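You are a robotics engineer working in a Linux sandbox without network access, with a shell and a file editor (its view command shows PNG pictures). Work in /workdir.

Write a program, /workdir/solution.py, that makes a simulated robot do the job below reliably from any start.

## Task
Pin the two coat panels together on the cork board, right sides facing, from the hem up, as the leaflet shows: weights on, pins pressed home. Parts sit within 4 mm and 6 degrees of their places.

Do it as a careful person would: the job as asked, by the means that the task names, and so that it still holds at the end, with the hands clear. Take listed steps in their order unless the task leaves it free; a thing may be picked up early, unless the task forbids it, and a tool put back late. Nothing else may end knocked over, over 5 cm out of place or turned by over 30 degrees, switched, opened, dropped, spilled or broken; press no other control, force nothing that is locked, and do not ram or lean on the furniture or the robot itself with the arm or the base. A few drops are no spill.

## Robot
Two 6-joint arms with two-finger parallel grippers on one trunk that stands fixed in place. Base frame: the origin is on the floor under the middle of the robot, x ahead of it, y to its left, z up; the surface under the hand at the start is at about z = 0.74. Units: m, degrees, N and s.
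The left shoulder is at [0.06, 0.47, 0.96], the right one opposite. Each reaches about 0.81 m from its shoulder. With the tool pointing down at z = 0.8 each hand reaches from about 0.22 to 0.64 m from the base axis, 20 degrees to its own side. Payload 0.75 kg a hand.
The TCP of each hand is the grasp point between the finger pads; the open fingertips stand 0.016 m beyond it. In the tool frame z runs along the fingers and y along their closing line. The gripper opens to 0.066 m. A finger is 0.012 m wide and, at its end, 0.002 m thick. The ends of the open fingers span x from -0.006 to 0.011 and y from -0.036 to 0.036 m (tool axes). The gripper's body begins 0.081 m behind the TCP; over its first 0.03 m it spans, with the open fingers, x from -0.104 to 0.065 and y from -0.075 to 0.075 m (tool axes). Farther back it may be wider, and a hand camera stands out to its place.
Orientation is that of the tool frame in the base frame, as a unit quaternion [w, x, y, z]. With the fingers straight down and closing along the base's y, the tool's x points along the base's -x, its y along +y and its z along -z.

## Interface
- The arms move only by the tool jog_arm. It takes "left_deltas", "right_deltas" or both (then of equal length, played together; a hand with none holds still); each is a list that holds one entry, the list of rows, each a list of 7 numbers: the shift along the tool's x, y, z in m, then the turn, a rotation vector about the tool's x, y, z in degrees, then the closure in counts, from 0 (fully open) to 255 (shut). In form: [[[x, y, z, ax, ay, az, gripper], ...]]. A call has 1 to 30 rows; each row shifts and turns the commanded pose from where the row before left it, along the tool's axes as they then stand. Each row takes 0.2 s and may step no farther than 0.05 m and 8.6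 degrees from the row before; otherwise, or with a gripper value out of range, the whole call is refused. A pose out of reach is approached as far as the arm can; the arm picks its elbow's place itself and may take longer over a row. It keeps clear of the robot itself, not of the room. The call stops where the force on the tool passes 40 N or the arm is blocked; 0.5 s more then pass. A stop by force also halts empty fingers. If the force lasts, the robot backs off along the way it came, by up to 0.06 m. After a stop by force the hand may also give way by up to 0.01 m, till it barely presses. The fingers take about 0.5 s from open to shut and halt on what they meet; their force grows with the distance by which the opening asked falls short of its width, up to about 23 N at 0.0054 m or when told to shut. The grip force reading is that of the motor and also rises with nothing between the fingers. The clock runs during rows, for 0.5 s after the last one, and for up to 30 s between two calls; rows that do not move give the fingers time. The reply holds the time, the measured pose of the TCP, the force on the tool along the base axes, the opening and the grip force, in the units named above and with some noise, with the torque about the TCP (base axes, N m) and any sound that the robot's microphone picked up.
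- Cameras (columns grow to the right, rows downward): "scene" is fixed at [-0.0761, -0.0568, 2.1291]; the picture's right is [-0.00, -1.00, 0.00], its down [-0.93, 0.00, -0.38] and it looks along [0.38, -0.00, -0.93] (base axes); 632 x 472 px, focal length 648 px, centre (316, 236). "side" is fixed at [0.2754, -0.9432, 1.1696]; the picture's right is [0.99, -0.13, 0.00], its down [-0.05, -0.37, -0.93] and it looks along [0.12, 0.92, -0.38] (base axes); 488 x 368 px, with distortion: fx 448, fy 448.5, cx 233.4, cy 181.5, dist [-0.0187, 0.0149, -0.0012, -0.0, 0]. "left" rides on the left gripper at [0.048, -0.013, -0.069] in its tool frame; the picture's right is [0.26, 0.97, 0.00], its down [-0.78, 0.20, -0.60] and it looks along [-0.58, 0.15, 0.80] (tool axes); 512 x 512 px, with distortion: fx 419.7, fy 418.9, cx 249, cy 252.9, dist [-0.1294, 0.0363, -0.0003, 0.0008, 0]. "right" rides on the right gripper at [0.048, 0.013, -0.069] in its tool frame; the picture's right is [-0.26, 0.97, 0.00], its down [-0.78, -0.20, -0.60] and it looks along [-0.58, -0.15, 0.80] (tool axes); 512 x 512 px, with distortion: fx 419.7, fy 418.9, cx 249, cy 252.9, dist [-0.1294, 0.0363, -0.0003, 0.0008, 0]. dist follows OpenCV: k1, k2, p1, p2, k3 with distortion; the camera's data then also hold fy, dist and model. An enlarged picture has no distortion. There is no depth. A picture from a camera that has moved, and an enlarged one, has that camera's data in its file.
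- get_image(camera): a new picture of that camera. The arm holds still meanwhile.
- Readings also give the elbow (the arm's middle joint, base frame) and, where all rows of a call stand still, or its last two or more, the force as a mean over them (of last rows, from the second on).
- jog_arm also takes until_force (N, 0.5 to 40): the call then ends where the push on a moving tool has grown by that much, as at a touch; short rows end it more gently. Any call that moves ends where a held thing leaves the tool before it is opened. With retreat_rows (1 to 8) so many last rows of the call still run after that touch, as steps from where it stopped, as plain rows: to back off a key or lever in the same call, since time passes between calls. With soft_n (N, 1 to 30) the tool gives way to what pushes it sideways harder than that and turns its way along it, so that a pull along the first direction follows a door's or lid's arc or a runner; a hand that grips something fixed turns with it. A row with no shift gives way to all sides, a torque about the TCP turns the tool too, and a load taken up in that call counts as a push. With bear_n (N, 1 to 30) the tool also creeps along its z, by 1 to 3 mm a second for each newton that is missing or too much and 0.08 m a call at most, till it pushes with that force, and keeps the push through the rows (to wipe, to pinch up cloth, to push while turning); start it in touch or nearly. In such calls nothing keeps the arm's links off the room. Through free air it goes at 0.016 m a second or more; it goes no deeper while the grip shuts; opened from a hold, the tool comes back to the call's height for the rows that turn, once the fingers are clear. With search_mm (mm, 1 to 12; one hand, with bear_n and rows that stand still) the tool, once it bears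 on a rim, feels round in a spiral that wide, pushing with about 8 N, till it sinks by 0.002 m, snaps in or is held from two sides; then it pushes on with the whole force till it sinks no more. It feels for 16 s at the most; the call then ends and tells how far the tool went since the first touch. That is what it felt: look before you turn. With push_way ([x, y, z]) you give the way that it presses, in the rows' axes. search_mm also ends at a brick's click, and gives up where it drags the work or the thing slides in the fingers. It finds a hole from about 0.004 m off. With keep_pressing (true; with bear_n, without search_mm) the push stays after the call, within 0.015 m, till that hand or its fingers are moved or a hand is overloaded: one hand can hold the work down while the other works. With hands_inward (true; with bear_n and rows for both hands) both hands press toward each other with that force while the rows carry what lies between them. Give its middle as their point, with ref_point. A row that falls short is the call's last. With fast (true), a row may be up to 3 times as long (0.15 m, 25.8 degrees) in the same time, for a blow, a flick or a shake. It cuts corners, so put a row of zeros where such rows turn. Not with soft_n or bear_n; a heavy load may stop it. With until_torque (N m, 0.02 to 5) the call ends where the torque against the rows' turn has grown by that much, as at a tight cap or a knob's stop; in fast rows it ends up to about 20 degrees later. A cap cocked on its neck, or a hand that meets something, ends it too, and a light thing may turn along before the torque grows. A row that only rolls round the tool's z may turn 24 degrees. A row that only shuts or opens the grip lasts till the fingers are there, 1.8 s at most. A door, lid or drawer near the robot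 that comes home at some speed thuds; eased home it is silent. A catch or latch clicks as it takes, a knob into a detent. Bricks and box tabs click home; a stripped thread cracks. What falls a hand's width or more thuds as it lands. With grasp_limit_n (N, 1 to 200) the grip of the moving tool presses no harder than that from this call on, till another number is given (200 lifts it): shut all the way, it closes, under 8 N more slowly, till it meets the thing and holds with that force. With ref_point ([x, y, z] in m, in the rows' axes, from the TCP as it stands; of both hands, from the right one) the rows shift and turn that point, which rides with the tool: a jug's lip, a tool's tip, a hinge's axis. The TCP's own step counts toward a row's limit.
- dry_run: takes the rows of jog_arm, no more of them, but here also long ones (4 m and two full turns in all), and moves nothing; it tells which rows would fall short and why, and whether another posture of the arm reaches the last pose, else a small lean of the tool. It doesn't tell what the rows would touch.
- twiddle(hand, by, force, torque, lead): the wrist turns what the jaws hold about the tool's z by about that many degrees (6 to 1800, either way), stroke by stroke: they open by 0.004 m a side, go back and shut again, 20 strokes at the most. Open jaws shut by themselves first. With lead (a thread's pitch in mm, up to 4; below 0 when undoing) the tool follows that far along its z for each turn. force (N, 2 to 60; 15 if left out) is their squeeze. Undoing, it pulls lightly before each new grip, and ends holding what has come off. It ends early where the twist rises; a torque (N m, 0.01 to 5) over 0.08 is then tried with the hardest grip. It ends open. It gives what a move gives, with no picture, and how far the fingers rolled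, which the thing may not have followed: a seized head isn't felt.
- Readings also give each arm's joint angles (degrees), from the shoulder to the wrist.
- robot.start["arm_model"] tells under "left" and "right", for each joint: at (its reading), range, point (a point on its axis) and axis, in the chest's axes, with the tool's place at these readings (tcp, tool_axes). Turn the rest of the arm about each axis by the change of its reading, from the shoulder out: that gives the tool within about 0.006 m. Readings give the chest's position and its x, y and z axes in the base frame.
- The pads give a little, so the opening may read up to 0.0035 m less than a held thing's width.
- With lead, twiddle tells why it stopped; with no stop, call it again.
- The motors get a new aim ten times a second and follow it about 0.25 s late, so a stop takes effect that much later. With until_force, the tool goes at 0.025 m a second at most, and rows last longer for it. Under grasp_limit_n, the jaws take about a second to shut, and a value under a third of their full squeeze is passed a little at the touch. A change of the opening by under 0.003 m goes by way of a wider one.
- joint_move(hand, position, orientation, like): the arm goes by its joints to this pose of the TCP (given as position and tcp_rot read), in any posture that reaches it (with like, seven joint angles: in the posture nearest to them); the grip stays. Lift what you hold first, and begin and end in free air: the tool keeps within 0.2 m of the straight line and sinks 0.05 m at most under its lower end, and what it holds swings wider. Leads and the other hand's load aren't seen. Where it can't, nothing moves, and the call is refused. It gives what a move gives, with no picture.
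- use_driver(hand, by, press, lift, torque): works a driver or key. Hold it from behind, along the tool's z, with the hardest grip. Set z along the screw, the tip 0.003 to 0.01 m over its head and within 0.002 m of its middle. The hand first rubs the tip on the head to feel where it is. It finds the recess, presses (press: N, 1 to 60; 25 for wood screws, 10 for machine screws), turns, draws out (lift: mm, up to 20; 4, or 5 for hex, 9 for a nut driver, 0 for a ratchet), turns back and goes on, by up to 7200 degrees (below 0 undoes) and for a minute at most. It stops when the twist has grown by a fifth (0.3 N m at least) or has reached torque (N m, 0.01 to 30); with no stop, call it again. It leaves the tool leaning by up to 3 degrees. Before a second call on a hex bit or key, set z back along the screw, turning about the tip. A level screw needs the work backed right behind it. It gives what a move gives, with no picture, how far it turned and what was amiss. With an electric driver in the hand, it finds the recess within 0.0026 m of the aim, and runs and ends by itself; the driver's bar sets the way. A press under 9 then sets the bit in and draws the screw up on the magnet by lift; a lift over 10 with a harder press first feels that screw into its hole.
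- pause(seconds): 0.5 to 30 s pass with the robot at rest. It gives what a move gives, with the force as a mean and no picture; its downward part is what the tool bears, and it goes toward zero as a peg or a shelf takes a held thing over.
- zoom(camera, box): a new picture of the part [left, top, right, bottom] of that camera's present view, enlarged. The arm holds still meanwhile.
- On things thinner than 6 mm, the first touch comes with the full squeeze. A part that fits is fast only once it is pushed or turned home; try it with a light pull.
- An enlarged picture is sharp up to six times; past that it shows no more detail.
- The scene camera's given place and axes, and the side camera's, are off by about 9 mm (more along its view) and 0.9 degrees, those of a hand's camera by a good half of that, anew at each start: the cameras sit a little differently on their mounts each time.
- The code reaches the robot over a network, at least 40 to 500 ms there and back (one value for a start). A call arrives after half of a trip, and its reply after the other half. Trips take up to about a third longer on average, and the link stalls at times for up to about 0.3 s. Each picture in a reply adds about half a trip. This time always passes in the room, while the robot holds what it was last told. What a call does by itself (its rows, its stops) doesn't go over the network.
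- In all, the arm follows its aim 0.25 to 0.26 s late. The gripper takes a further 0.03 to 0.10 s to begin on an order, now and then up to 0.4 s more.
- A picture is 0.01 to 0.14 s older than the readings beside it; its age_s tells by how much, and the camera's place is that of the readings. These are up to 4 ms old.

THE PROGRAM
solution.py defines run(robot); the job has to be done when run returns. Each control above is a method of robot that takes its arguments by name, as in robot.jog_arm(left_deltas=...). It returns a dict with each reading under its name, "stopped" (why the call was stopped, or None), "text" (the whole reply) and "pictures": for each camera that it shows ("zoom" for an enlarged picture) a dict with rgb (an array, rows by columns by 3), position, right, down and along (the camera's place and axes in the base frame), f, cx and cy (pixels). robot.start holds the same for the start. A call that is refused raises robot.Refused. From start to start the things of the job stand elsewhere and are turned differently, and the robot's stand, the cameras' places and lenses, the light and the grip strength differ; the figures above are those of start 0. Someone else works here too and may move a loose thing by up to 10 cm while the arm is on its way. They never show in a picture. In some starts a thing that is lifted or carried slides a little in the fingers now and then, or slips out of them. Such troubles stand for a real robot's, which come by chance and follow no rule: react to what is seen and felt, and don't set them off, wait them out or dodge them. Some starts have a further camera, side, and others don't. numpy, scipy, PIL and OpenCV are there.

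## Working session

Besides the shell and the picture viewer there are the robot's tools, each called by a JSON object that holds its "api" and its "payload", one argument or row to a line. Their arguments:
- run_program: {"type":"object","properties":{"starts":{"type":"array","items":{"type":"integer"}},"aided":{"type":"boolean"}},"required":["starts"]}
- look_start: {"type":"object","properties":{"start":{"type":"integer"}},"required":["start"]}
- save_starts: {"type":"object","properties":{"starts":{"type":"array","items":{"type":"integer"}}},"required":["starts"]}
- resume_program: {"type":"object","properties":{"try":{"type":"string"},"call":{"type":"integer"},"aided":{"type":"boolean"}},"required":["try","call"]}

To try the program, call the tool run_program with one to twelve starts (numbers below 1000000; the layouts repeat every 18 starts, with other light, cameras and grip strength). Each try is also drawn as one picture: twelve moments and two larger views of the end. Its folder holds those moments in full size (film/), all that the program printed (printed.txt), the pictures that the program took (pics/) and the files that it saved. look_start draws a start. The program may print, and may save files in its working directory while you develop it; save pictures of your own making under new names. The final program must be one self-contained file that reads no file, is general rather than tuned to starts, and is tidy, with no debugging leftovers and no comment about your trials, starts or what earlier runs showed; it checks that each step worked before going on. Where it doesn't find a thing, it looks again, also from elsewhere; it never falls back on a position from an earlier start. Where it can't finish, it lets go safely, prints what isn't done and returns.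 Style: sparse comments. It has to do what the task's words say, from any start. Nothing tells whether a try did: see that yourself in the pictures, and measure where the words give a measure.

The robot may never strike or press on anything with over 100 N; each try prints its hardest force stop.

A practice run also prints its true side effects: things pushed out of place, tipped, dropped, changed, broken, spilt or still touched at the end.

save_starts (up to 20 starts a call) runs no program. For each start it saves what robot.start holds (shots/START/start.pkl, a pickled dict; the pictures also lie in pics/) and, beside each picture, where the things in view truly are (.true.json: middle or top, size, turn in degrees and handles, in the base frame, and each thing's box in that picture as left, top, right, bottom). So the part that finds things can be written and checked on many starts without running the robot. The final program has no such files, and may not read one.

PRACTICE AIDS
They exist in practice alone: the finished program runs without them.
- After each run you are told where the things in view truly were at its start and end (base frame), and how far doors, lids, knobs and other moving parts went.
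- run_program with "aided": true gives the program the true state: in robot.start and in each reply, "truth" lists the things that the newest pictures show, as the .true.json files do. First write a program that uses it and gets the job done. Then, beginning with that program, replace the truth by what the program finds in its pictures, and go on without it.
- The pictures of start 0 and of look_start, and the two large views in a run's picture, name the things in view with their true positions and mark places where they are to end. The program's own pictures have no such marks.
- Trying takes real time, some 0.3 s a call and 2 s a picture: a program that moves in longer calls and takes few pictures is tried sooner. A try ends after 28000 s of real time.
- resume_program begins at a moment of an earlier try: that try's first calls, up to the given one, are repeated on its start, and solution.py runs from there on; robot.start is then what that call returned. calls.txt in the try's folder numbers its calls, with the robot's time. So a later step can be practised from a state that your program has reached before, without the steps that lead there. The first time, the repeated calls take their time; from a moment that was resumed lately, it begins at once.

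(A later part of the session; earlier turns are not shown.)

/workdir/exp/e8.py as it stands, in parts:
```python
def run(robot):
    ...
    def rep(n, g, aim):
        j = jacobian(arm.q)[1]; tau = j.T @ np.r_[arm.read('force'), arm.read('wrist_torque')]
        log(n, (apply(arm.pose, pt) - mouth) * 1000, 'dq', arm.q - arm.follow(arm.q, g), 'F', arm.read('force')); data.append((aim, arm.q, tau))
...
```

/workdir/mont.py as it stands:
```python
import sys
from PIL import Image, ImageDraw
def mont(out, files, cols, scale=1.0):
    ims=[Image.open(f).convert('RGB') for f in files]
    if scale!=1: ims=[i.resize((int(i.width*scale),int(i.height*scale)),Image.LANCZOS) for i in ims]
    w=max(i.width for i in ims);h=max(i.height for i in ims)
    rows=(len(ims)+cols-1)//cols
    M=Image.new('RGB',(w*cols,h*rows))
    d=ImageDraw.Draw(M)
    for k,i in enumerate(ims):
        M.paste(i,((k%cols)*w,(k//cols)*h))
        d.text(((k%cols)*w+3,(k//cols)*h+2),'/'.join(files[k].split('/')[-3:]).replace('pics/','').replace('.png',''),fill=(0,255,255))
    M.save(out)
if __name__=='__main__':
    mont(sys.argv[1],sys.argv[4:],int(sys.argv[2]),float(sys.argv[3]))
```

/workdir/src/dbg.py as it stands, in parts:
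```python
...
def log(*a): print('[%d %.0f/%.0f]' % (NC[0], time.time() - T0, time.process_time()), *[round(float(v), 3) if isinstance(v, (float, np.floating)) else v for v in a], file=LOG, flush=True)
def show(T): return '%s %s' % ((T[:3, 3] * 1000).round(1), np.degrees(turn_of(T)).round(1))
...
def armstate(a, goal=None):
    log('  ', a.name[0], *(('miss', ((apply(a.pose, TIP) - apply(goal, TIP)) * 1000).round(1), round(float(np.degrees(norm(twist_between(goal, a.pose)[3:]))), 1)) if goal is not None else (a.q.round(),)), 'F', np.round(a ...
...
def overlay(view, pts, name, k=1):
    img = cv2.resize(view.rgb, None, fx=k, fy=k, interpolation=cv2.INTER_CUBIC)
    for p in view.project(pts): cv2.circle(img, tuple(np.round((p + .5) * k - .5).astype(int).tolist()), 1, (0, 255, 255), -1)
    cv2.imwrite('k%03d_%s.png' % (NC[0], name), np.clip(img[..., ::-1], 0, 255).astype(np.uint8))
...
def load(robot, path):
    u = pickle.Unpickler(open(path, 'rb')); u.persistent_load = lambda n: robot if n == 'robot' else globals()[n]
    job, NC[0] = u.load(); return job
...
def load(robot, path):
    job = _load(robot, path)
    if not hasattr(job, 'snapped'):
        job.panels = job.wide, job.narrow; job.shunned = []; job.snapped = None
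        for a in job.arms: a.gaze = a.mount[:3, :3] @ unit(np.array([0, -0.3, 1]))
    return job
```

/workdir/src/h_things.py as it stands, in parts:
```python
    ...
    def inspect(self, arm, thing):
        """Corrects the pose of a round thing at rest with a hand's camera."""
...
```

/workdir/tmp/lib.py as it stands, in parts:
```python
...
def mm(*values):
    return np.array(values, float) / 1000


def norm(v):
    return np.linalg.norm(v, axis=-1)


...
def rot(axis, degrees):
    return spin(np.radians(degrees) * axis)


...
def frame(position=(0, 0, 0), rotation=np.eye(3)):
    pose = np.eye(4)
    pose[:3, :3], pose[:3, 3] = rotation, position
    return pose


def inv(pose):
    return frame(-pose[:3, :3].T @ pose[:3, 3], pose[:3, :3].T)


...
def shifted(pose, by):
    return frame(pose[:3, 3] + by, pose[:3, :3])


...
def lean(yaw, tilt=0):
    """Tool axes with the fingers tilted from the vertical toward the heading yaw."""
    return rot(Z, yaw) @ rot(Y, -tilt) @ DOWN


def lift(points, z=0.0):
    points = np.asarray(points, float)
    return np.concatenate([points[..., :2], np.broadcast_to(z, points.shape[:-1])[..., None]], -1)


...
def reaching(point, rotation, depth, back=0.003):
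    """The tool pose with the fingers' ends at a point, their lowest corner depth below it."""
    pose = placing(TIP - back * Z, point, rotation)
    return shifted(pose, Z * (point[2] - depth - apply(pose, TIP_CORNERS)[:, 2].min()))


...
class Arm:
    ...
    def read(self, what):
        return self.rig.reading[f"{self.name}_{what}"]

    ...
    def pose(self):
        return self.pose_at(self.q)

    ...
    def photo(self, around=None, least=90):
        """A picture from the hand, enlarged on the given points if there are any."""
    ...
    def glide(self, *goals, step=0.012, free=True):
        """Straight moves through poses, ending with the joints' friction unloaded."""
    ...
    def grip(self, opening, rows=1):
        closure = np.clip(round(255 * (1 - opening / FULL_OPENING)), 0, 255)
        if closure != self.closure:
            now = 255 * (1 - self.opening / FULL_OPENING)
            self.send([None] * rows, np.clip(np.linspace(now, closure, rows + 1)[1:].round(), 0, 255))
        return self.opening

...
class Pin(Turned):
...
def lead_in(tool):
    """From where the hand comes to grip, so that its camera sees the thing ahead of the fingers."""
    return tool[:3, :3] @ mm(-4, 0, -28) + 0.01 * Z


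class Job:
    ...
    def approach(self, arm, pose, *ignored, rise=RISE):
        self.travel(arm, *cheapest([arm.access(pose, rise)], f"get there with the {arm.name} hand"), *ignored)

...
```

```bash
cd /workdir && cat src/g_panels.py src/h_things.py
```

```text
    def misplacement(self, panel):
        """How far the panel's holes have to move."""
        return apply(self.board @ panel.seat, HOLES) - apply(panel.pose, HOLES)

    def locate_panel(self, views, panel):
        room, best = self.room(panel, self.narrow, *self.placed, *self.loose), (None, 0.45)
        for guesses in ([panel.pose] * (panel.pose is not None), None):
            for pose in find_panel(views, panel) if guesses is None else guesses:
                for _ in range(2):
                    pose, share = retrace(views, panel.outline, [room.resting(panel, pose)], ON_TABLE)
                log(panel.name, share, show(inv(self.board @ panel.seat) @ pose))  # DBG
                best = max(best, (pose, share), key=lambda found: found[1])
                if share > 0.75 - 0.03 * len(self.placed):
                    panel.pose = pose
                    return
        panel.pose = best[0]
        if panel.pose is None:
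            raise Failure(f"the {panel.name} is not in sight")

    def check_panels(self, panels):
        """Looks at the board and at panels from above."""
        self.only()
        views = self.overhead.look(np.concatenate([apply(self.board, DOTS), *(p.corners(0.01) for p in panels)]))
        self.locate_board(views)
        for panel in panels[::-1]:
            self.locate_panel(views, panel)

    def glance(self, arm, panel, sigma):
        """Corrects a panel's pose with a hand's camera."""
        view = arm.photo()
        pose, share = retrace([view], panel.outline, [panel.pose], sigma)
        log('glance', share, show(inv(panel.pose) @ pose))  # DBG
        overlay(view, apply(pose, np.r_[walk(panel.polygon, .005)[0], HOLES]), 'glance')  # DBG
        if share < 0.4:
            raise Failure(f"the {panel.name} is not where it was")
        panel.pose = pose

    def picks(self, arm, panel, depths):
        """Ways to pick a panel up, best first: (cost, place, width, tool pose on it)."""
        room, options = self.room(panel), []
        for depth in depths:
            for cost, x, width, hold in panel.grasps(np.sign(panel.pose[2, 2]), depth):
                cost += arm.access(panel.pose @ hold, RISE)[0] + (depths[0] - depth) / 0.003
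                if np.isfinite(cost):
                    cost += crowding(room, panel.pose @ hold, min(width + 0.01, FULL_OPENING))
                    options.append((cost, x, width, hold))
        return ranked(options)

    def laying(self, arm, panel, hold):
        """(cost, pose) of the place nearest to its seat where a held panel can be laid down."""
        places = [(y, self.board @ shifted(panel.seat, y * Y)) for y in mm(0, 8, 16, 24, 32, 42)]
        return min(((y / 0.01 + arm.access(place @ hold, RISE)[0], place) for y, place in places),
                   key=lambda option: option[0])

    def clasp(self, arm, panel, width, hold):
        """Closes a hand on a panel's edges."""
        arm.glide(panel.pose @ hold, step=0.004)
        armstate(arm, panel.pose @ hold)  # DBG
        if abs(arm.grip(width - 0.008, 4) - width) > 0.004:
            raise Failure(f"the {arm.name} hand missed the {panel.name}")
        hold = inv(panel.pose) @ arm.pose
        arm.load = apply(inv(hold), walk(panel.polygon, 0.02)[0])
        return hold

    def in_hand(self, arm, panel, hold):
        """Checks how a panel sits in the hand."""
        panel.pose = arm.pose @ inv(hold)
        self.glance(arm, panel, (0.003, 0.002, 0.002, 0.03, 0.05, 0.03))
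        return inv(panel.pose) @ arm.pose

    def grip_panel(self, arm, panel, width, hold):
        self.only(arm)
        arm.grip(min(width + 0.01, FULL_OPENING))
        self.approach(arm, panel.pose @ hold)
        arm.glide(shifted(panel.pose @ hold, 0.014 * Z))
        self.glance(arm, panel, (0.002, 0.002, 0.0005, 0.005, 0.005, 0.02))
        hold = self.clasp(arm, panel, width, hold)
        arm.berth = arm.pose
        return hold

    def take_panel(self, arm, panel, width, hold):
        hold = self.grip_panel(arm, panel, width, hold)
        arm.glide(shifted(arm.pose, RISE), step=0.008)
        return self.in_hand(arm, panel, hold)

    def leave_panel(self, arm, panel, hold, place):
        """Slides a held panel to a place, till its hem meets the rail, and lets go."""
        goal = aim = place @ shifted(hold, OVERRUN)
        for _ in range(3):
            arm.glide(aim, step=0.002, free=False)
            armstate(arm, goal)  # DBG
            panel.pose = arm.pose @ inv(hold)
            if (apply(inv(place) @ panel.pose, HOLES) - HOLES < OVERRUN / 2 + mm(0.3, 1, 9)).all():
                break
            aim = twisted(aim, 0.5 * twist_between(arm.pose, goal) * (1, 1, 0, 0, 0, 1))
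        log('   let go at', show(inv(place) @ panel.pose))  # DBG
        self.let_go(arm)

    def put_panel(self, arm, panel, hold):
        place, = cheapest([self.laying(arm, panel, hold)], f"lay the {panel.name} down")
        beside = place @ frame(mm(3.5, 3.5, 0))
        self.approach(arm, beside @ hold, panel)
        arm.glide(shifted(beside @ hold, 0.02 * Z))
        hold = self.in_hand(arm, panel, hold)
        tips = apply(place @ hold, hand_points(arm.opening)[0])
        up = Z * max(place[2, 3] - THICK / 2 - tips[:, 2].min(), 0)
        arm.glide(shifted(beside @ hold, up), step=0.004, free=False)
        armstate(arm, shifted(beside @ hold, up))  # DBG
        self.leave_panel(arm, panel, hold, shifted(place, up))

    def carry_panel(self, panel):
        options = [(cost + self.laying(arm, panel, hold)[0], arm, width, hold)
                   for arm in self.arms for cost, _, width, hold in self.picks(arm, panel, mm(5, 1.3))]
        arm, width, hold = cheapest(options, f"carry the {panel.name}")
        log('carry', arm.name, width, show(hold))  # DBG
        self.put_panel(arm, panel, self.take_panel(arm, panel, width, hold))

    def shift_panel(self, panel):
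        """Slides a panel to its seat by its edges, if a hand can get hold of them."""
        seat = self.board @ panel.seat
        for _, arm, width, hold in ranked((cost + arm.access(seat @ hold, RISE)[0], arm, width, hold) for arm in self.arms
                                          for cost, _, width, hold in self.picks(arm, panel, mm(1))):
            log('shift', arm.name, width, show(hold))  # DBG
            self.leave_panel(arm, panel, self.grip_panel(arm, panel, width, hold), seat)
            return True
        return False

    def meeting(self, giver, taker, held, wanted):
        """(cost, pose) of the best place in the air to pass a panel from hand to hand."""
        middle = (giver.stand[:3, 3] + taker.stand[:3, 3]) / 2
        poses = [frame(middle + (ahead, 0, 0), rot(Z, yaw) @ rot(X, 90 * giver.side))
                 for ahead in (0.32, 0.37, 0.42) for yaw in (-15, 0, 15)]
        return min(((giver.access(pose @ held, -0.03 * pose[:3, 2])[0] + taker.access(pose @ wanted, 0.03 * pose[:3, 2])[0],
                     pose) for pose in poses), key=lambda option: option[0])

    def turn_panel(self, panel):
        """Turns a panel over by passing it from hand to hand, and lays it down."""
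        options = []
        for giver, taker in (self.arms, self.arms[::-1]):
            first = self.picks(giver, panel, mm(8, 1.3))[:20]
            second = ranked((cost + self.laying(taker, panel, hold)[0], x, width, hold)
                            for cost, x, width, hold in panel.grasps(1, 0.0045) if first)
            pairs = ranked((a[0] + b[0], a[2:], b[2:]) for a in first for b in second if abs(a[1] - b[1]) > 0.035)
            for cost, a, b in pairs[:20]:
                effort, pose = self.meeting(giver, taker, a[1], b[1])
                options.append((cost + effort, giver, taker, a, b, pose))
        giver, taker, first, (width, hold), pose = cheapest(options, f"turn the {panel.name} over")
        log('turn', giver.name, show(first[1]), show(hold), show(pose))  # DBG
        held, across = self.take_panel(giver, panel, *first), pose[:3, 2]
        taker.grip(min(width + 0.016, FULL_OPENING))
        self.approach(giver, pose @ held, panel, rise=-0.01 * across)
        giver.glide(pose @ held)
        self.approach(taker, pose @ hold, panel, rise=0.09 * across)
        held = self.in_hand(giver, panel, held)
        taker.glide(panel.pose @ shifted(hold, 0.014 * Z))
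        self.glance(taker, panel, (0.002, 0.002, 0.002, 0.02, 0.02, 0.02))
        hold = self.clasp(taker, panel, width, hold)
        taker.berth = self.laying(taker, panel, hold)[1] @ shifted(hold, mm(4, 4, 2))
        giver.release(FULL_OPENING)
        giver.glide(shifted(giver.pose, -0.08 * across))
        self.park(giver)
        self.put_panel(taker, panel, self.in_hand(taker, panel, hold))

    def pushes(self, panel):
        """Pushes on the panel's edge, best first: (error left, point, direction, distance)."""
        holes, middle = apply(panel.pose, HOLES), apply(panel.pose, panel.centre)
        wanted, options = lift(self.misplacement(panel) + self.board[:3, :3] @ OVERRUN / 3).ravel(), []
        points, normals = walk(panel.polygon, 0.006)
        straight = (np.roll(normals, 1, 0) * np.roll(normals, -1, 0)).sum(1) > 0.9
        for point, normal in zip(apply(panel.pose, points[straight]), normals[straight] @ panel.pose[:3, :3].T):
            for slant in (-20, -10, 0, 10, 20):
                way = rot(Z, slant) @ unit(lift(-normal))
                turning = np.cross(point - middle, way)[2] / GYRATION ** 2 * Z
                effect = (way + np.cross(turning, holes - middle)).ravel()
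                amount = min(effect @ wanted / (effect @ effect), 0.045, 0.15 / max(norm(turning), 1e-6))
                if amount > 0:
                    stroke = amount * (way + np.cross(turning, point - middle))
                    options.append((norm(wanted - amount * effect) / norm(wanted), point, unit(stroke), norm(stroke), normal))
        return ranked(options)

    def push_panel(self, panel):
        """Nudges a panel toward its seat with the shut fingertips, if there is a push that helps."""
        room, options = self.room(panel), []
        for left, point, way, distance, normal in self.pushes(panel)[:80]:
            if left > 0.7 or options and 10 * left + 0.5 > options[0][0]:
                break
            for arm, tilt, turn in product(self.arms, (0, 25, 40, 50), (-30, 0, 30)):
                pose = reaching(point, lean(arm.bearing(point) + turn, tilt), THICK / 2)
                toe = apply(pose, FINGER_END) - point
                low, high = (min(toe[toe[:, 2] < height], key=normal.dot) for height in (0, THICK / 2))
                pose = shifted(pose, -lift(low + high) / 2)
                start, end = shifted(pose, -0.005 * way), shifted(pose, distance * way)
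                cost = 10 * left + ((low - high) @ normal / 0.001) ** 2 + max(arm.access(p, RISE)[0] for p in (start, end))
                if np.isfinite(cost):
                    cost += max(crowding(room, p, 0) for p in (start, end))
                    options = ranked(options + [(cost, arm, start, end, way)])
        if not options:
            return False
        _, arm, start, end, way = options[0]
        log('push', arm.name, apply(start, TIP) * 1000, apply(end, TIP) * 1000, angle(end[:3, 2], -Z))  # DBG
        self.only(arm)
        arm.grip(0)
        self.approach(arm, start)
        arm.glide(shifted(start, -0.003 * Z), step=0.008, free=False)
        armstate(arm, start)  # DBG
        aim = shifted(end, -0.003 * Z)
        for _ in range(4):
            arm.glide(aim, step=0.003, free=False)
            armstate(arm, end)  # DBG
            short = (apply(end, TIP) - apply(arm.pose, TIP)) @ way
            if short < 0.0003:
                break
            aim = shifted(aim, min(short, 0.001) * way)
        arm.glide(shifted(end, 0.006 * Z - 0.004 * way), shifted(end, RISE - 0.004 * way))
        panel.pose = shifted(panel.pose, (end - start)[:3, 3] - 0.005 * way)
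        return True

    def arrange(self, panels, tolerances, first_hole=0):
        """Brings panels to their seats, looking after each move; returns how far off their holes remain."""
        def error(panel):
            return norm(self.misplacement(panel)[first_hole:]).max()

        for tolerance in tolerances:
            for panel in (panel for panel in panels if error(panel) > tolerance):
                if panel.pose[2, 2] < 0:
                    self.turn_panel(panel)
                elif error(panel) > 0.055 or abs(self.misplacement(panel)[:, 2]).max() > 0.0025:
                    self.carry_panel(panel)
                elif not (self.push_panel(panel) or self.shift_panel(panel)):
                    continue
                self.check_panels(panels)
                break
        return max(map(error, panels))

    def lay_panel(self, index):
        if self.arrange(self.panels[:index + 1], mm(3, 0.9, 0.9, 1, 1.1, 1.2, 1.4, 1.6, 1.8)) > 0.0025:
            raise Failure(f"the {self.panels[index].name} does not come to its place")

    def find_loose(self, views, area):
        room, points = self.room(), plane(*area, 0.001, 0.008)
        for kind in (Weight("brass"), Pin("red"), Pin("white")):
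            taken = [apply(thing.pose, 0.7 * thing.surface) for thing in self.loose + self.placed]
            poses = kind.search(views, room, points, np.concatenate([apply(self.board, DOTS), *taken]))
            self.loose += [type(kind)(kind.colour, pose) for pose in poses]
        log('loose', *['%s%s%s' % (t.colour[0], (t.pose[:3, 3] * 1000).round().astype(int), '^' * int(abs(t.pose[2, 2]) > .5)) for t in self.loose])  # DBG

    def further_looks(self):
        """Views with the areas that they show: wider from above, then with the hands' cameras."""
        self.only()
        yield self.overhead.look(plane(*WIDER_AREA, 0.005, 0), 4.0), WIDER_AREA
        for y, x in product((-0.33, -0.16, 0, -0.5, 0.16, 0.33), (-0.12, 0.1)):
            arm, target = self.arms[y <= 0], np.array([x, y, 0])
            for _, q in ranked((strain(q), q) for q in self.viewpoints(arm, [target]))[:1]:
                self.only(arm)
                arm.grip(FULL_OPENING)
                self.travel(arm, q)
                yield [arm.photo()], (target - 0.14, target + 0.14)

    def supply(self, kind):
        """The loose things of one kind, looked for anew if none is known."""
        looks = self.further_looks()
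        while not (things := [thing for thing in self.loose if thing.name == kind.name]):
            look = next(looks, None)
            if look is None:
                raise Failure(f"no {kind.name} is in sight")
            self.find_loose(*look)
        return things

    def roll(self, arm, room, pose, width, hold, rise=None, extra=lambda tool: 0):
        """(cost, pose) of the best way round to grip or leave a round thing that has a pose."""
        options = []
        turns = np.arange(0, 360, 15)
        if abs(pose[2, 2]) > 0.98:
            turns = heading(pose[:2, :2].T @ (pose - arm.stand)[:2, 3]) + np.r_[-24:25:4, 30:331:15]
        for turn in turns:
            turned = pose @ frame(rotation=rot(Z, turn))
            tool = turned @ hold
            if tool[2, 2] < -0.45:
                way = lead_in(tool) if rise is None else rise
                failed = sum(norm(twist_between(tool, other) * np.repeat([60, 4], 3)) < 1 for other in self.shunned)
                options.append((arm.access(tool, way)[0] + (tool[2, 1] / 0.3) ** 2 + 3 * failed + extra(tool), turned, way))
        best = np.inf, pose
        for cost, turned, way in ranked(options):
            if cost < best[0]:
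                cost += crowding(room, turned @ hold, width, way)
                best = (cost, turned) if cost < best[0] else best
        return best

    def close_up(self, arm, thing, margin=0.01):
        reach = norm(thing.profile).max() + margin
        return arm.photo(thing.pose[:3, 3] + reach * np.r_[np.eye(3), -np.eye(3)] @ arm.pose[:3, :3].T)

    def inspect(self, arm, thing):
        """Corrects the pose of a round thing at rest with a hand's camera."""
        view, room, spot = self.close_up(arm, thing), self.room(thing), thing.pose[:3, 3]
        pose = thing.settle(view, room, spot, spot - self.overhead.lens.pose[:3, 3])[1]
        log('inspect', thing.name, spot * 1000, 'now', (pose - thing.pose)[:3, 3] * 1000, angle(thing.pose[:3, 2], pose[:3, 2]))  # DBG
        drawn(view, thing, pose, 'take')  # DBG
        if not thing.shown(view, room, pose):
            raise Failure(f"the {thing.name} is not where it was")
        thing.pose = pose

    def held(self, arm, thing, hold):
        """Checks how a round thing sits in the hand."""
        thing.pose = arm.pose @ inv(hold)
        view, room = self.close_up(arm, thing, 0.003), self.room(thing)
        if arm.opening < 0.015:
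            view.hidden = []
        pose = thing.snap([view], room, thing.pose, IN_HAND, FINE)[1]
        seen, ray = thing.shown(view, room, pose, True), unit((pose - view.pose)[:3, 3])
        pose = shifted(pose, ray * (ray @ (thing.pose - pose)[:3, 3]))
        log('held', show(inv(thing.pose) @ pose), arm.opening)  # DBG
        drawn(view, thing, pose, 'held')  # DBG
        if abs(arm.opening - thing.width) > 0.009 or not seen:
            raise Failure(f"the {thing.name} slipped")
        thing.pose = pose
        return inv(pose) @ view.tool

    def seize(self, arm, thing, width, hold):
        """Closes a hand on a round thing; returns how it is held."""
        self.only(arm)
        room = self.room(thing)
        pose, = cheapest([self.roll(arm, room, thing.pose, width + SLACK, hold)], f"grip the {thing.name}")
        arm.grip(width + SLACK)
        self.approach(arm, pose @ hold, rise=lead_in(pose @ hold))
        self.inspect(arm, thing)
        pose, = cheapest([self.roll(arm, room, thing.pose, width + SLACK, hold,
                                    extra=lambda tool: (norm(twist_between(arm.pose, tool)[3:]) / 0.2) ** 2)],
                         f"grip the {thing.name}")
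        tool = pose @ hold
        if norm(twist_between(arm.pose, tool)[3:]) > 0.15:
            self.approach(arm, tool, rise=lead_in(tool))
        arm.glide(shifted(tool, 0.35 * lead_in(tool)), step=0.008)
        armstate(arm, shifted(tool, 0.35 * lead_in(tool)))  # DBG
        for _ in range(2):
            arm.glide(tool, step=0.004)
            armstate(arm, tool)  # DBG
            if (miss := norm(apply(arm.pose, TIP) - apply(tool, TIP))) < 0.0012:
                break
        if miss > 0.004 or abs(arm.grip(width - 0.008, 4) - width) > 0.004:
            self.shunned.append(tool)
            raise Failure(f"the {arm.name} hand missed the {thing.name}")
        armstate(arm, tool)  # DBG
        slip = (apply(inv(tool) @ arm.pose, TIP) - TIP) * (1, 0, 1)
        hold, arm.berth = hold @ frame(slip), arm.pose
        arm.load = apply(inv(hold), np.r_[thing.surface, [thing.profile[0, 1] * Z]])
        return hold

    def take(self, arm, thing, width, hold):
        hold = self.seize(arm, thing, width, hold)
        arm.glide(shifted(arm.pose, RISE), step=0.008)
        return self.held(arm, thing, hold)

    def let_go(self, arm, slack=SLACK):
        arm.release(slack)
        arm.glide(shifted(arm.pose, lead_in(arm.pose)), step=0.006)

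    def put(self, arm, thing, width, hold, place):
        room = self.room(thing)
        place, = cheapest([self.roll(arm, room, place, width + SLACK, hold, RISE)], f"put the {thing.name} down")
        self.approach(arm, place @ hold, thing)
        arm.glide(shifted(place @ hold, 0.012 * Z))
        hold = self.held(arm, thing, hold)
        arm.glide(shifted(place @ hold, 0.003 * Z), step=0.004)
        armstate(arm, place @ hold)  # DBG
        arm.glide(place @ hold, step=0.002, free=False)
        armstate(arm, place @ hold)  # DBG
        thing.pose = place
        self.let_go(arm)

    def seating(self, arm, room, seat, width, hold):
        """(cost, pose) of the best way round to bring a held thing to its seat, or else nearly there."""
        for short in mm(0, 3):
            cost, pose = self.roll(arm, room, shifted(seat, short * Z), width + 0.002, hold, 0.025 * Z,
                                   lambda tool: (heading(tool[:3, 2] + 0.01 * X) / 80) ** 6)
            if np.isfinite(cost):
                break
        return cost + short / 0.001, shifted(pose, -short * Z)

    def pickups(self, things, holds, count):
        """The best ways to get one of the things into one of the holds: (cost, arm, thing, width, hold)."""
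        options, rooms = [], [self.room(thing) for thing in things]
        for (cost, arm, width, hold), (thing, room) in product(ranked(holds), zip(things, rooms)):
            if len(options) < count or cost < options[-1][0]:
                cost += self.roll(arm, room, thing.pose, width + SLACK, hold)[0]
                options = ranked(options + [(cost, arm, thing, width, hold)])[:count]
        return options

    def restage(self, things, holds):
        """Moves one of the things to a free place, where it can be taken in one of the holds."""
        firsts = self.pickups(things, [(cost, arm, width, hold) for arm in self.arms
                                       for cost, width, hold in things[0].grasps(False)], 5)
        holds = ranked({hold[1]: hold for hold in holds[::-1]}.values())
        room, options = self.room(), []
        for spot in STAGES:
            if room.floor(np.r_[circle(spot, 0.006), circle(spot, 0.013), circle(spot, 0.02)]).max() < 0.001:
                poses = [frame(lift(spot, height), turn) for turn, height, _ in things[0].stances() if abs(turn[2, 2]) < 0.5]
                seconds = self.pickups([type(things[0])("", pose) for pose in poses], holds, 8)
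                options += [(cost + then + self.roll(arm, room, staged.pose, width + SLACK, hold, RISE)[0],
                             arm, thing, width, hold, staged.pose)
                            for cost, arm, thing, width, hold in firsts for then, _, staged, _, _ in seconds]
                if any(option[0] < firsts[0][0] + holds[0][0] + 4 for option in options):
                    break
        arm, thing, width, hold, place = cheapest(options, f"get hold of a {things[0].name}")
        log('restage', arm.name, thing.name, show(thing.pose), 'to', show(place), 'hold', show(hold))  # DBG
        self.put(arm, thing, width, self.take(arm, thing, width, hold), place)

    def fetch(self, kind, seat):
        """Takes a loose thing in a hold that suits its seat: (arm, thing, hold)."""
        things = self.supply(kind)
        things = self.on_board(things) or things
        room = self.room(*things)
        holds = ranked((cost + self.seating(arm, room, seat, width, hold)[0], arm, width, hold)
                       for arm in self.arms for cost, width, hold in kind.grasps(True))
        direct = self.pickups(things, holds, 1)
        if holds and (not direct or direct[0][0] > holds[0][0] + 7):
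            self.restage(things, holds)
            direct = self.pickups(things, holds, 1)
        arm, thing, width, hold = cheapest(direct, f"set a {kind.name}")
        log('fetch', arm.name, thing.name, direct[0][0], 'tilt', angle(hold[:3, 2], -Z), 'h', apply(hold, TIP)[2] * 1000)  # DBG
        return arm, thing, self.take(arm, thing, width, hold)

    def standing(self, kind, seat, within):
        """A loose thing of this kind that stands upright at a seat, if there is one."""
        return next((thing for thing in self.loose if thing.name == kind.name and abs(thing.pose[2, 2]) > 0.98
                     and norm((thing.pose - seat)[:2, 3]) < within), None)

    def set_weight(self, ring, tolerance):
        kind, seat = Weight("brass"), self.board @ frame(ring + THICK * Z - Weight.foot)
        if not self.standing(kind, seat, tolerance):
            arm, weight, hold = self.fetch(kind, seat)
            self.put(arm, weight, weight.width, hold, seat)
            self.inspect(arm, weight)
        if not (weight := self.standing(kind, seat, tolerance)):
            raise Failure("the weight is not on its ring")
        log('WEIGHT', (weight.pose - seat)[:3, 3] * 1000, angle(weight.pose[:3, 2], Z))  # DBG
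        self.loose.remove(weight)
        self.placed.append(weight)
```

```bash
cd /workdir && cat src/i_pins.py exp/full.py exp/wedge.py exp/wedge2.py build.sh S L R tmp/ed.py
```

```text
    def lookout(self, arm, tool, point):
        """(cost, posture) of the best place for the other hand's camera to look across one hand's work."""
        other, room, options = self.arms[arm is self.left], self.room(*self.loose), [(np.inf, None)]
        busy, hand = apply(tool, np.concatenate(hand_points(0.02))[::2]), np.concatenate(hand_points(FULL_OPENING))[::2]
        for across, tilt, distance in product(range(40, 141, 10), range(12, 61, 8), mm(190, 220, 250, 290, 340)):
            turn = lean(heading(tool[:3, 2]) + across * arm.side, tilt)
            pose = placing(other.mount[:3, 3], point - distance * turn @ other.gaze, turn)
            q = other.solve(pose)
            if q is not None and norm(apply(pose, hand)[:, None, :2] - busy[:, :2]).min() > 0.025:
                hidden = room.cast(lift(circle(point, 0.004), point[2] + 0.001), -turn @ other.gaze) < distance
                options.append((strain(q) + ((across - 90) / 30) ** 2 + ((tilt - 30) / 15) ** 2 + distance / 0.1
                                + 5 * hidden.mean(), q))
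        return min(options, key=lambda option: option[0])

    def two_views(self, arm, mouth):
        """Pictures of a hole from both hands, set against its rim; the working hand's comes last."""
        other = self.arms[arm is self.left]
        other.grip(FULL_OPENING)
        self.travel(other, *cheapest([self.lookout(arm, arm.pose, mouth)], "watch the pin"))
        other.rest()
        around = np.concatenate([lift(circle(mouth, 0.011), mouth[2] + z) for z in (-0.002, 0.042)])
        views = other.photo(around), arm.photo(around)
        views[0].hidden, views[1].hidden = views[0].hidden + views[1].hidden, []
        self.only(arm)
        rim, inward = rims([np.zeros(3)], HOLE_RADIUS, 24)
        outline = rim, inward, 0.0002 * np.cross(Z, inward), np.full(len(rim), 0.0001)
        for view in views:
            hole, share, _ = trace([view], lambda *_: outline, frame(mouth), np.repeat([0.001, 1e-5], 3), mm(1.6, 0.8, 0.4))
            ray = unit(mouth - view.pose[:3, 3])
            off = np.cross(ray, np.cross(hole[:3, 3] - mouth, ray))
            log('   hole', share, off * 1000)  # DBG
            if share > 0.6:
                view.pose = shifted(view.pose, -off)
            self.unsure |= share <= 0.6 or norm(off) > 0.0009
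        return views

    def sight(self, arm, pin, hold, mouth):
        """How a pin is held, seen from two sides against the hole that it is to enter."""
        _, own = views = self.two_views(arm, mouth)
        room, pin.pose = self.room(pin), own.tool @ inv(hold)
        guess = pin.pose  # DBG
        for widths in (FINE[:3], FINE[1:]):
            pin.pose = pin.snap(views, room, pin.pose, IN_HAND, widths)[1]
        log('sight', show(inv(guess) @ pin.pose), 'point', (apply(pin.pose, pin.point) - mouth) * 1000, 'axis', np.degrees(pin.pose[:2, 2]))  # DBG
        for v, n in zip(views, 'ab'): drawn(v, pin, pin.pose, n, lift(circle(mouth, HOLE_RADIUS), mouth[2]))  # DBG
        if abs(arm.opening - pin.width) > 0.004 or not pin.shown(own, room, pin.pose, True):
            raise Failure(f"the {pin.name} slipped")
        return inv(pin.pose) @ own.tool

    def press(self, arm, tool, point):
        """Leads a point of the tool straight down to its place in a pose and presses, till a pin snaps home."""
        snaps = self.rig.snaps

        def miss():
            return apply(arm.pose, point) - apply(tool, point)

        def stroke(way, bias):
            for start, end in zip(STROKE, STROKE[1:]):
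                heights, forces, limits = np.linspace(start, end, 5)[1:].T
                going = arm.sink([shifted(tool, bias + z * Z) for z in heights], forces, way)
                log('   press', forces[-1], miss() * 1000, arm.read('force'))  # DBG
                if not going or self.rig.snaps > snaps or not -0.0025 < miss()[2] < limits[-1]:
                    break
                bias = bias - 0.4 * lift(miss())
            return self.rig.snaps > snaps or miss()[2] < STROKE[-1, 2]

        for attempt in range(14):
            hover = (STROKE[0, 0] + 0.003 * (attempt == 0)) * Z
            way = arm.poise(shifted(tool, arm.bias + hover))
            off = miss() - hover
            log('   poise', off * 1000)  # DBG
            if attempt and norm(off[:2]) < 0.00065 + 0.00005 * attempt:
                if stroke(way, arm.bias - off * Z):
                    return arm.rest()
                break
            arm.bias = np.clip(arm.bias - max(0.7 / (1 + attempt / 2), 0.4) * off, -0.005, 0.005)
        arm.glide(shifted(arm.pose, 0.008 * Z), shifted(tool, HOVER), step=0.004, free=False)
        raise Miss("the pin does not go into its hole")

    def insert(self, arm, pin, seat, hold, mouth):
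        for tries_left in (3, 2, 1, 0):
            hold = self.sight(arm, pin, hold, mouth)
            try:
                return self.press(arm, seat @ hold, apply(inv(hold), pin.point))
            except Miss:
                self.unsure = True
                if not tries_left:
                    raise

    def thumb(self, pin, seat):
        """Presses a pin that stands in its hole home with the shut fingertips."""
        room, top, options = self.room(pin), apply(seat, -pin.foot), []
        for arm, tilt, turn in product(self.arms, (15, 30, 42, 52), (-20, 0, 20)):
            tool = placing(TIP_CORNERS[1], top, lean(arm.bearing(top) + turn, tilt))
            options.append((arm.access(tool, lead_in(tool))[0] + crowding(room, tool, 0) + (tilt / 50) ** 2, arm, tool))
        arm, tool = cheapest(options, "press the pin home")
        self.only(arm)
        arm.grip(0.03)
        self.approach(arm, tool, rise=lead_in(tool))
        self.check_pin(arm, pin, seat)
        arm.grip(0)
        self.press(arm, tool, TIP_CORNERS[1])
        arm.glide(shifted(arm.pose, lead_in(tool)))
        arm.grip(0.03)
        if self.check_pin(arm, pin, seat) > 0.002:
            raise Failure(f"the {pin.name} does not go home")

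    def check_pin(self, arm, pin, seat):
        """Looks at a pin in its hole; returns how far it stands above its seat."""
        pin.pose = seat
        view, room = self.close_up(arm, pin, 0.003), self.room(pin)
        pin.pose = pin.snap([view], room, seat, np.array([0.0005, 0.0005, 0.003, 0.04, 0.04, 0]), FINE)[1]
        drawn(view, pin, pin.pose, 'end')  # DBG
        log('PIN', len(self.placed) - 1, (pin.pose - seat)[:3, 3] * 1000, np.degrees(pin.pose[:2, 2]))  # DBG
        height = (pin.pose - seat)[2, 3]
        if height < -0.003 or not pin.shown(view, room, pin.pose, True):
            raise Failure(f"the {pin.name} does not stand in its hole")
        return height

    def bring_pin(self, index, seat):
        if self.unsure or index < 3:
            self.check_panels(self.panels)
            self.arrange(self.panels, mm(1.4, 1.6), index)
        self.unsure = False
        mouth = apply(self.narrow.pose, HOLES[index] + THICK / 2 * Z)
        arm, pin, hold = self.fetch(Pin(PIN_COLOURS[index]), seat)
        # The needle has to find both the panels' holes and the one in the cork.
        aim = shifted(seat, 0.4 * lift(mouth - seat[:3, 3]))
        aim, = cheapest([self.seating(arm, self.room(pin), aim, pin.width, hold)], f"set the {pin.name}")
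        self.approach(arm, aim @ hold, pin, rise=0.03 * Z)
        arm.glide(shifted(aim @ hold, HOVER))
        snaps = self.rig.snaps
        self.insert(arm, pin, aim, hold, mouth)
        self.let_go(arm, 0.005)
        self.snapped = index if self.rig.snaps > snaps else None
        self.check_pin(arm, pin, seat)
        return pin

    def set_pin(self, index):
        seat = self.board @ frame(HOLES[index] + 2 * THICK * Z - Pin.foot)
        pin = self.standing(Pin(PIN_COLOURS[index]), seat, 0.005) or self.bring_pin(index, seat)
        if self.snapped != index:
            self.thumb(pin, seat)
        pin.pose = seat
        self.loose.remove(pin)
        self.placed.append(pin)

    def clear(self):
        """Puts back what the hands hold and takes them out of the way."""
        for arm in sorted(self.arms, key=lambda arm: arm.berth is not None):
            if arm.berth is None:
                arm.release(SLACK * bool(arm.closure < 255))
            if arm.pose[2, 3] < 0.06:
                arm.glide(shifted(arm.pose, 0.03 * Z))
            elif arm.pose[2, 2] > -0.45:
                arm.glide(shifted(arm.pose, 0.06 * arm.side * Y))
            if arm.berth is not None and arm.opening > FULL_OPENING * (1 - arm.closure / 255) + 0.002:
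                self.approach(arm, arm.berth)
                arm.glide(shifted(arm.berth, 0.001 * Z), step=0.005, free=False)
                self.let_go(arm)
            arm.release(0)
            self.park(arm)

    def review(self):
        """Finds the weights afresh."""
        self.placed = [thing for thing in self.placed if isinstance(thing, Pin)]
        self.recover()

    def recover(self):
        self.clear()
        self.look_round(self.overhead.look(plane(*WORK_AREA, 0.005, 0), 4.0))

    def attempt(self, step):
        """Does a step, looking round afresh after each failure; tells whether it was done."""
        for failures in range(7):
            try:
                if failures and self.board is not None:
                    self.recover()
                step()
                return True
            except (Failure, self.rig.robot.Refused) as failure:
                print(f"Setback: {failure}.")
                log('FAILURE', failure); truth(self, True)  # DBG
        return False

    def steps(self):
        yield "find the kit", self.survey
        for arm in self.arms:
            yield f"calibrate the {arm.name} arm", partial(self.calibrate, arm)
        for index, panel in enumerate(self.panels):
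            yield f"lay the {panel.name}", partial(self.lay_panel, index)
        for index, ring in enumerate(RINGS):
            yield f"set weight {index + 1}", partial(self.set_weight, ring, 0.0022)
        for index in range(len(HOLES)):
            yield f"set pin {index + 1}", partial(self.set_pin, index)
        yield "look the work over", self.review
        for index, ring in enumerate(RINGS):
            yield f"check weight {index + 1}", partial(self.set_weight, ring, 0.0033)


def run(robot):
    job = Job(robot)
    steps = list(job.steps())
    while steps and job.attempt(steps[0][1]):
        steps.pop(0)
    job.attempt(job.clear)
    print("Not done: " + ", ".join(name for name, _ in steps) + "." if steps else "The panels are pinned together.")
FROM, UNTIL = None, 99
def run(robot):
    job, first = (load(robot, '/workdir/runs/%s/step%d.pkl' % FROM), FROM[1] + 1) if FROM else (Job(robot), 0)
    go(job, first)
def go(job, first):
    for k, (name, step) in list(enumerate(job.steps()))[first:UNTIL + 1]:
        ok = job.attempt(step); log('STEP', k, name, ok, 'clock', job.rig.reading['clock'])
        if not ok: break
        pass
        dump(job, 'step%d' % k)
    job.attempt(job.clear); truth(job, True); log('END', ok, 'snaps', job.rig.snaps)
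WEDGED = mm((36,-342),(-14,-371),(94,-298),(-56,-290),(-14,-340),(37,-294),(19,-308),(-14,-333))
def wedged(job):
    return min((t for t in job.loose if isinstance(t, Pin)), key=lambda t: norm((WEDGED - t.pose[:2, 3]) * (3, 1)).min())
def run(robot):
    job = Job(robot); job.survey()
    for a in job.arms: job.calibrate(a)
    dump(job, 'step2')
    pin, arm = wedged(job), job.right
    holds = [(c, arm, w, h) for c, w, h in pin.grasps(True)]
    _, arm, pin, width, hold = job.pickups([pin], holds, 1)[0]
    Pin.likeness = lambda s, rgb: np.ones(rgb.shape[:-1], bool)
    hold = job.seize(arm, pin, width, hold); dump(job, 'gripped'); dump(job, 'hold', hold)
    T = arm.pose; P = T @ inv(hold); up = P[:3, 2]; foot = apply(P, pin.foot)
    log('pin', show(P), 'tool z', T[:3, 2], 'q', arm.q)
    def state(n):
        Q = arm.pose @ inv(hold); log('  ', n, (Q - P)[:3, 3] * 1000, np.degrees(twist_between(P, Q)[3:]), arm.read('force'), arm.opening * 1000)
        return (Q - P)[:3, 3] @ up > 0.011
    for d in mm(4, 8, 12, 16, 22):
        arm.glide(shifted(T, d * up), step=0.003, free=False)
        if state('pull %g' % d): return
    for name, tw in (('rot x', np.r_[0, 0, 0, .2, 0, 0]), ('shift y', np.r_[0, .006, 0, 0, 0, 0]), ('rot y', np.r_[0, 0, 0, 0, .2, 0]), ('rot z', np.r_[0, 0, 0, 0, 0, .3])):
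        for k in range(3):
            arm.glide(*[shifted(twisted(frame(foot), s * tw) @ inv(frame(foot)) @ T, .014 * up) for s in (1, -1, 0)], step=0.006, free=False)
            if state(name): return
        job.close_up(arm, pin)
START = '035_start3'
WEDGED = mm((36,-342),(-14,-371),(94,-298),(-56,-290),(-14,-340),(37,-294),(19,-308),(-14,-333))
def wedged(job):
    return min((t for t in job.loose if isinstance(t, Pin)), key=lambda t: norm((WEDGED - t.pose[:2, 3]) * (3, 1)).min())
def run(robot):
    job = load(robot, '/workdir/runs/%s/step2.pkl' % START)
    pin, arm = wedged(job), job.right
    c = pin.pose[:3, 3]
    tool = reaching(c + mm(0, -11, 6), lean(0, 35), 0.002)
    arm.grip(0); job.approach(arm, tool); arm.glide(tool, step=.005); armstate(arm, tool)
    aim, way = shifted(tool, .008 * Y), Y
    for _ in range(14):
        off = apply(arm.pose, TIP) - apply(tool, TIP); gone = off @ way
        if gone > .03: break
        aim = shifted(aim, .006 * way - (off - gone * way + max(gone - .012, 0) * .3 * Z) * np.array([1, 1, .8]))
        arm.glide(aim, step=.1, free=False)
        armstate(arm, tool)
        overlay(arm.photo(c + .025 * np.r_[np.eye(3), -np.eye(3)]), np.array([c]), 'p')
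        t = min((t for t in job.rig.truth if 'push pin' in t['name']), key=lambda t: norm(np.array(t['centre'][:2]) - (.54, .01) - c[:2]))
        log((aim - tool)[:3, 3] * 1000, t['centre'], t['tilt'], [t['centre'] for t in job.rig.truth if 'kit' in t['name']])
    arm.glide(shifted(arm.pose, .03 * Z))
#!/bin/bash
# usage: build.sh [experiment.py]  -> debug build with the experiment's run() last
cd /workdir; cat src/[a-z]_*.py src/dbg.py $1 > solution.py; python3 -m py_compile solution.py
#!/bin/bash
# S runprefix : short summary of each try
for d in /workdir/runs/$1*; do echo "== $(basename $d)"; grep -A12 Traceback $d/printed.txt | tail -6
grep -E "${2:-FAILURE|STOPPED|END}" $d/log.txt | tr -s ' ' | sed -E 's/\[ /[/g; s/ \]/]/g' | cut -c1-170
grep STEP $d/log.txt | sed -E 's/^\[([0-9]+) ([0-9]+)\/[0-9]+\] STEP ([0-9]+).*/\3:\1@\2/' | xargs
grep TRUTH $d/log.txt | tail -1 | tr -s ' ' | sed -E 's/\[ /[/g; s/ \]/]/g'; done
#!/bin/bash
# L [regex to show] [run dir glob] : latest log
d=$(ls -d /workdir/runs/${2:-}* | tail -1); tail -8 $d/printed.txt
if [ -n "$1" ]; then grep -E "$1" $d/log.txt; else grep -vE "\] +(fix|cheapest|shown|seen|board|dump|[lr] miss|NOTE|hole|press [035].0) " $d/log.txt; fi | tr -s ' ' | sed -E 's/^\[([0-9]+) [0-9\/]+\]/\1/; s/\[ /[/g; s/ \]/]/g' | cut -c1-330
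#!/bin/bash
# R run from to [exclude regex]
awk -F'[][ ]' -v a=$2 -v b=$3 '$2>=a && $2<=b' /workdir/runs/$1/log.txt | grep -vE "\] +(${4:-fix|cheapest|seen|board|dump})" | tr -s ' ' | sed -E 's/^\[([0-9]+) [0-9\/]+\]/\1/; s/\[ /[/g; s/ \]/]/g' | cut -c1-${W:-170}
def sub(f, a, b):
    s = open('/workdir/src/'+f).read(); assert s.count(a) == 1, (f, a, s.count(a)); open('/workdir/src/'+f,'w').write(s.replace(a, b))
def cut(f, a, b, new):
    """replaces from a up to (not including) b"""
    s = open('/workdir/src/'+f).read(); i = s.index(a); j = s.index(b, i + 1) if b else len(s)
    open('/workdir/src/'+f,'w').write(s[:i] + new + s[j:])
```

```bash
cd /workdir && cat > exp/wedge3.py <<'EOF'
START, SIDE, TILT, MAXR = '035_start17', -1, 0, 54
WEDGED = mm((36,-342),(-14,-371),(94,-298),(-56,-290),(-14,-340),(37,-294),(19,-308),(-14,-333))
def wedged(job):
    return min((t for t in job.loose if isinstance(t, Pin)), key=lambda t: norm((WEDGED - t.pose[:2, 3]) * (3, 1)).min())
def report(job, arm, c, name):
    overlay(arm.photo(c + .028 * np.r_[np.eye(3), -np.eye(3)]), np.array([c]), 'p')
    T = job.rig.truth; T = T if isinstance(T, list) else T.get('things', T)
    mat = lift(np.round(((job.right.shoulder @ inv(job.right.stand))[:3, 3] - (.44, .01, 0)) / .05) * .05 + (.44, .01, 0), .752)
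    t = min((t for t in T if 'push pin' in t['name']), key=lambda t: norm(np.array(t['centre']) - mat - c), default=None)
    log(name, 'F', arm.read('force'), 'T', arm.read('wrist_torque'), 'o', arm.opening * 1000, *((((np.array(t['centre']) - mat) * 1000), t['tilt']) if t else ()), [t['centre'] for t in T if 'kit' in t['name']])
def run(robot):
    job = load(robot, '/workdir/runs/%s/step2.pkl' % START)
    pin, arm = wedged(job), job.right
    c = pin.pose[:3, 3]; log(show(pin.pose))
    R = lean(0, TILT)
    tool = reaching(c - .009 * Z, R, 0)
    arm.grip(.02); job.approach(arm, tool, rise=lead_in(tool))
    Pin.likeness = lambda s, rgb: np.ones(rgb.shape[:-1], bool)
    job.inspect(arm, pin); c = pin.pose[:3, 3]; foot = c - .009 * Z
    tool = reaching(foot, R, 0)
    arm.glide(shifted(tool, .022 * Z), step=.005); arm.glide(tool, step=.004, free=False); armstate(arm, tool)
    arm.grip(0, 6); report(job, arm, c, 'gripped')
    pivot = frame(foot + SIDE * .007 * Y)
    for a in range(9, MAXR + 1, 9):
        goal = pivot @ frame(rotation=rot(X, -SIDE * a)) @ inv(pivot) @ tool
        arm.glide(shifted(goal, .003 * Z), step=.006, free=False); armstate(arm, goal)
        report(job, arm, c, 'roll %d' % a)
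    goal = shifted(goal, .008 * Z)
    arm.glide(goal, step=.004, free=False); armstate(arm, goal); report(job, arm, c, 'lift')
EOF
./build.sh exp/wedge3.py
```

```text
(no output)
```

{"api": "resume_program", "payload": {
  "try": "035_start17",
  "call": 54,
  "aided": true
}}

```text
start 17: the program ran to its end; ended at 139 s after 21 calls; force stops 0; side effects: seam pin is still touched; picture: runs/038_start17/film.png
truly, at the start (base frame, m): trial side panel middle [0.443, 0.276, 0.764], turned -90.0 degrees; trial front panel middle [0.443, -0.129, 0.764], turned 90.0 degrees; brass cloth weight middle [0.381, 0.512, 0.761], turned -91.0 degrees; brass cloth weight middle [0.518, 0.386, 0.765], turned 139.0 degrees; push pin middle [0.301, -0.239, 0.754], turned -26.0 degrees; push pin middle [0.363, -0.344, 0.754], turned -60.0 degrees; push pin middle [0.377, -0.219, 0.754], turned -16.0 degrees; push pin middle [0.45, -0.37, 0.754], turned -102.0 degrees; push pin middle [0.426, -0.273, 0.768], turned 17.0 degrees; push pin middle [0.497, -0.358, 0.754], turned -143.0 degrees; push pin middle [0.48, -0.253, 0.768], turned -90.0 degrees; push pin middle [0.566, -0.363, 0.754], turned -37.0 degrees; push pin middle [0.584, -0.223, 0.754], turned 111.0 degrees; pinning board middle [0.44, 0.06, 0.761], turned -90.0 degrees; seam kit board middle [0.44, 0.06, 0.752], turned -90.0 degrees
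truly, at the end (base frame, m): trial side panel middle [0.443, 0.276, 0.764], turned -90.0 degrees; trial front panel middle [0.443, -0.129, 0.764], turned 90.0 degrees; brass cloth weight middle [0.381, 0.512, 0.761], turned -91.0 degrees; brass cloth weight middle [0.518, 0.386, 0.765], turned 139.0 degrees; push pin middle [0.301, -0.239, 0.754], turned -26.0 degrees; push pin middle [0.363, -0.344, 0.755], turned -61.0 degrees; push pin middle [0.377, -0.219, 0.755], turned -16.0 degrees; push pin middle [0.425, -0.277, 0.771], turned 13.0 degrees; push pin middle [0.497, -0.358, 0.755], turned -143.0 degrees; push pin middle [0.48, -0.252, 0.768], turned -90.0 degrees; push pin middle [0.566, -0.363, 0.755], turned -37.0 degrees; push pin middle [0.584, -0.223, 0.755], turned 111.0 degrees; seam kit board middle [0.44, 0.06, 0.752], turned -90.0 degrees; pinning board middle [0.44, 0.06, 0.761], turned -90.0 degrees
```

```bash
cd /workdir && ./L "." | cut -c1-220; ls runs/038_start17; python3 mont.py tmp/m.png 4 0.5 runs/038_start17/k*_p.png
```

```text
54 [-14. -332.1 24.] [-3.6 1.4 0.]
55 cheapest get there with the right hand 0.047
57 inspect red pin [-14. -332.13 24.] now [0.21 0.13 0.] 2.332
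57 shown red pin 0.735 1.0 92 [-13.8 -332. 24.] [-5.9 1.5 -0.] [0.03 0.1 0.99]
59 r miss [0.7 0.5 1.1] 0.3 F [1 0 5] o 19.5
61 gripped F [-1.7, -2.0, 0.5] T [-0.14, 0.05, 0.04] o 9.9 [-14. -283. 16.] 0 [[0.44, 0.06, 0.752]]
62 r miss [0.8 -1.7 1.5] 0.3 F [-1 -1 0] o 11.2
63 roll 9 F [-0.9, -1.4, 0.3] T [-0.14, -0.13, 0.0] o 11.2 [-14. -284. 16.] 4 [[0.44, 0.06, 0.752]]
64 r miss [1.1 -1.4 1.8] 0.3 F [1 -1 0] o 11.6
65 roll 18 F [1.2, -1.1, 0.1] T [-0.18, -0.1, -0.02] o 11.6 [-14. -284. 17.] 9 [[0.44, 0.06, 0.752]]
66 r miss [0.6 -1.4 2.] 0.5 F [1 -1 -1] o 12.5
67 roll 27 F [1.3, -0.9, -1.1] T [-0.17, 0.06, -0.06] o 12.5 [-14. -284. 17.] 14 [[0.44, 0.06, 0.752]]
68 r miss [0.3 -1.3 2.4] 0.4 F [-1 -2 -1] o 12.9
69 roll 36 F [-1.3, -2.2, -0.8] T [-0.19, 0.06, -0.02] o 12.9 [-14. -285. 17.] 21 [[0.44, 0.06, 0.752]]
70 r miss [0.6 -1.7 2.8] 0.6 F [0 0 -3] o 13.2
71 roll 45 F [0.5, -0.4, -3.3] T [-0.09, 0.06, 0.02] o 13.2 [-14. -286. 18.] 28 [[0.44, 0.06, 0.752]]
72 r miss [0.9 -2. 2.9] 0.3 F [2 -3 0] o 13.5
73 roll 54 F [1.7, -2.8, -0.5] T [-0.29, 0.1, 0.05] o 13.5 [-14. -287. 18.] 35 [[0.44, 0.06, 0.752]]
74 r miss [0.1 -2.7 -4.8] 0.7 F [2 0 -6] o 12.5
75 lift F [2.3, -0.5, -6.3] T [-0.25, 0.01, -0.11] o 12.5 [-15. -287. 19.] 39 [[0.44, 0.06, 0.752]]
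calls.txt
film
film.png
k057_take.png
k061_p.png
k063_p.png
k065_p.png
k067_p.png
k069_p.png
k071_p.png
k073_p.png
k075_p.png
log.txt
pics
printed.txt
solution.py
```

View /workdir/tmp/m.png

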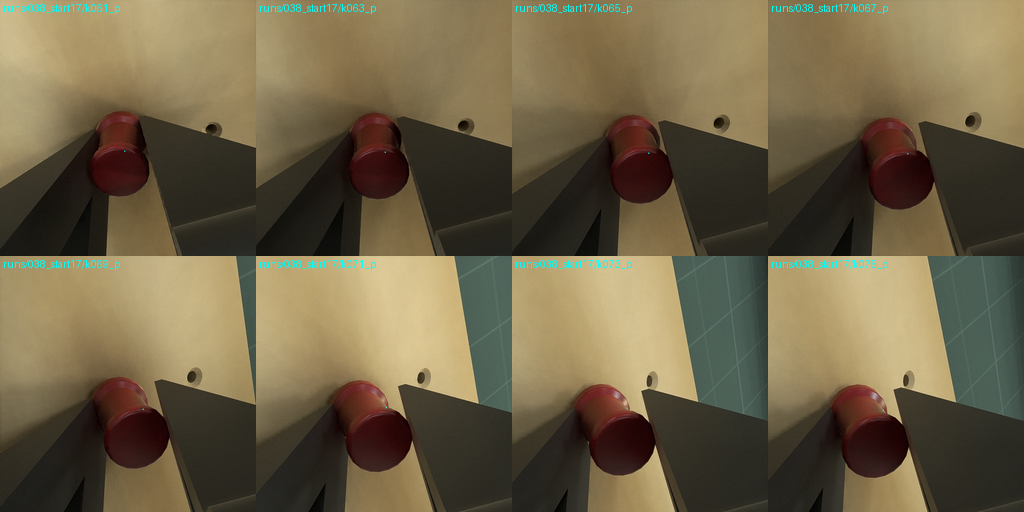

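```bash
cd /workdir && python3 - <<'EOF'
s = open('exp/wedge3.py').read()
i = s.index("    arm.glide(shifted(tool, .022 * Z)")
s = s[:i] + '''    arm.glide(shifted(tool, .022 * Z), step=.005)
    pivot = frame(foot + SIDE * .007 * Y)
    for k in range(3):
        arm.grip(.02); arm.glide(shifted(tool, -.001 * Z), step=.004, free=False); armstate(arm, tool)
        report(job, arm, c, 'open')
        arm.grip(0, 4)
        arc = [pivot @ frame(rotation=rot(X, -SIDE * a)) @ inv(pivot) @ tool for a in (15, 30, 45)]
        arm.glide(*[shifted(p, mm(0, SIDE * 12, 7)) for p in arc], step=.01, free=False); armstate(arm, arc[-1])
        report(job, arm, c, 'rolled')
        arm.glide(*[shifted(p, mm(0, 0, 10)) for p in arc[-2::-1]], shifted(tool, .014 * Z), step=.01, free=False); armstate(arm, tool)
        report(job, arm, c, 'back')
        if (arm.pose - tool)[2, 3] > .012: break
'''
open('exp/wedge4.py', 'w').write(s)
EOF
./build.sh exp/wedge4.py
```

```text
(no output)
```

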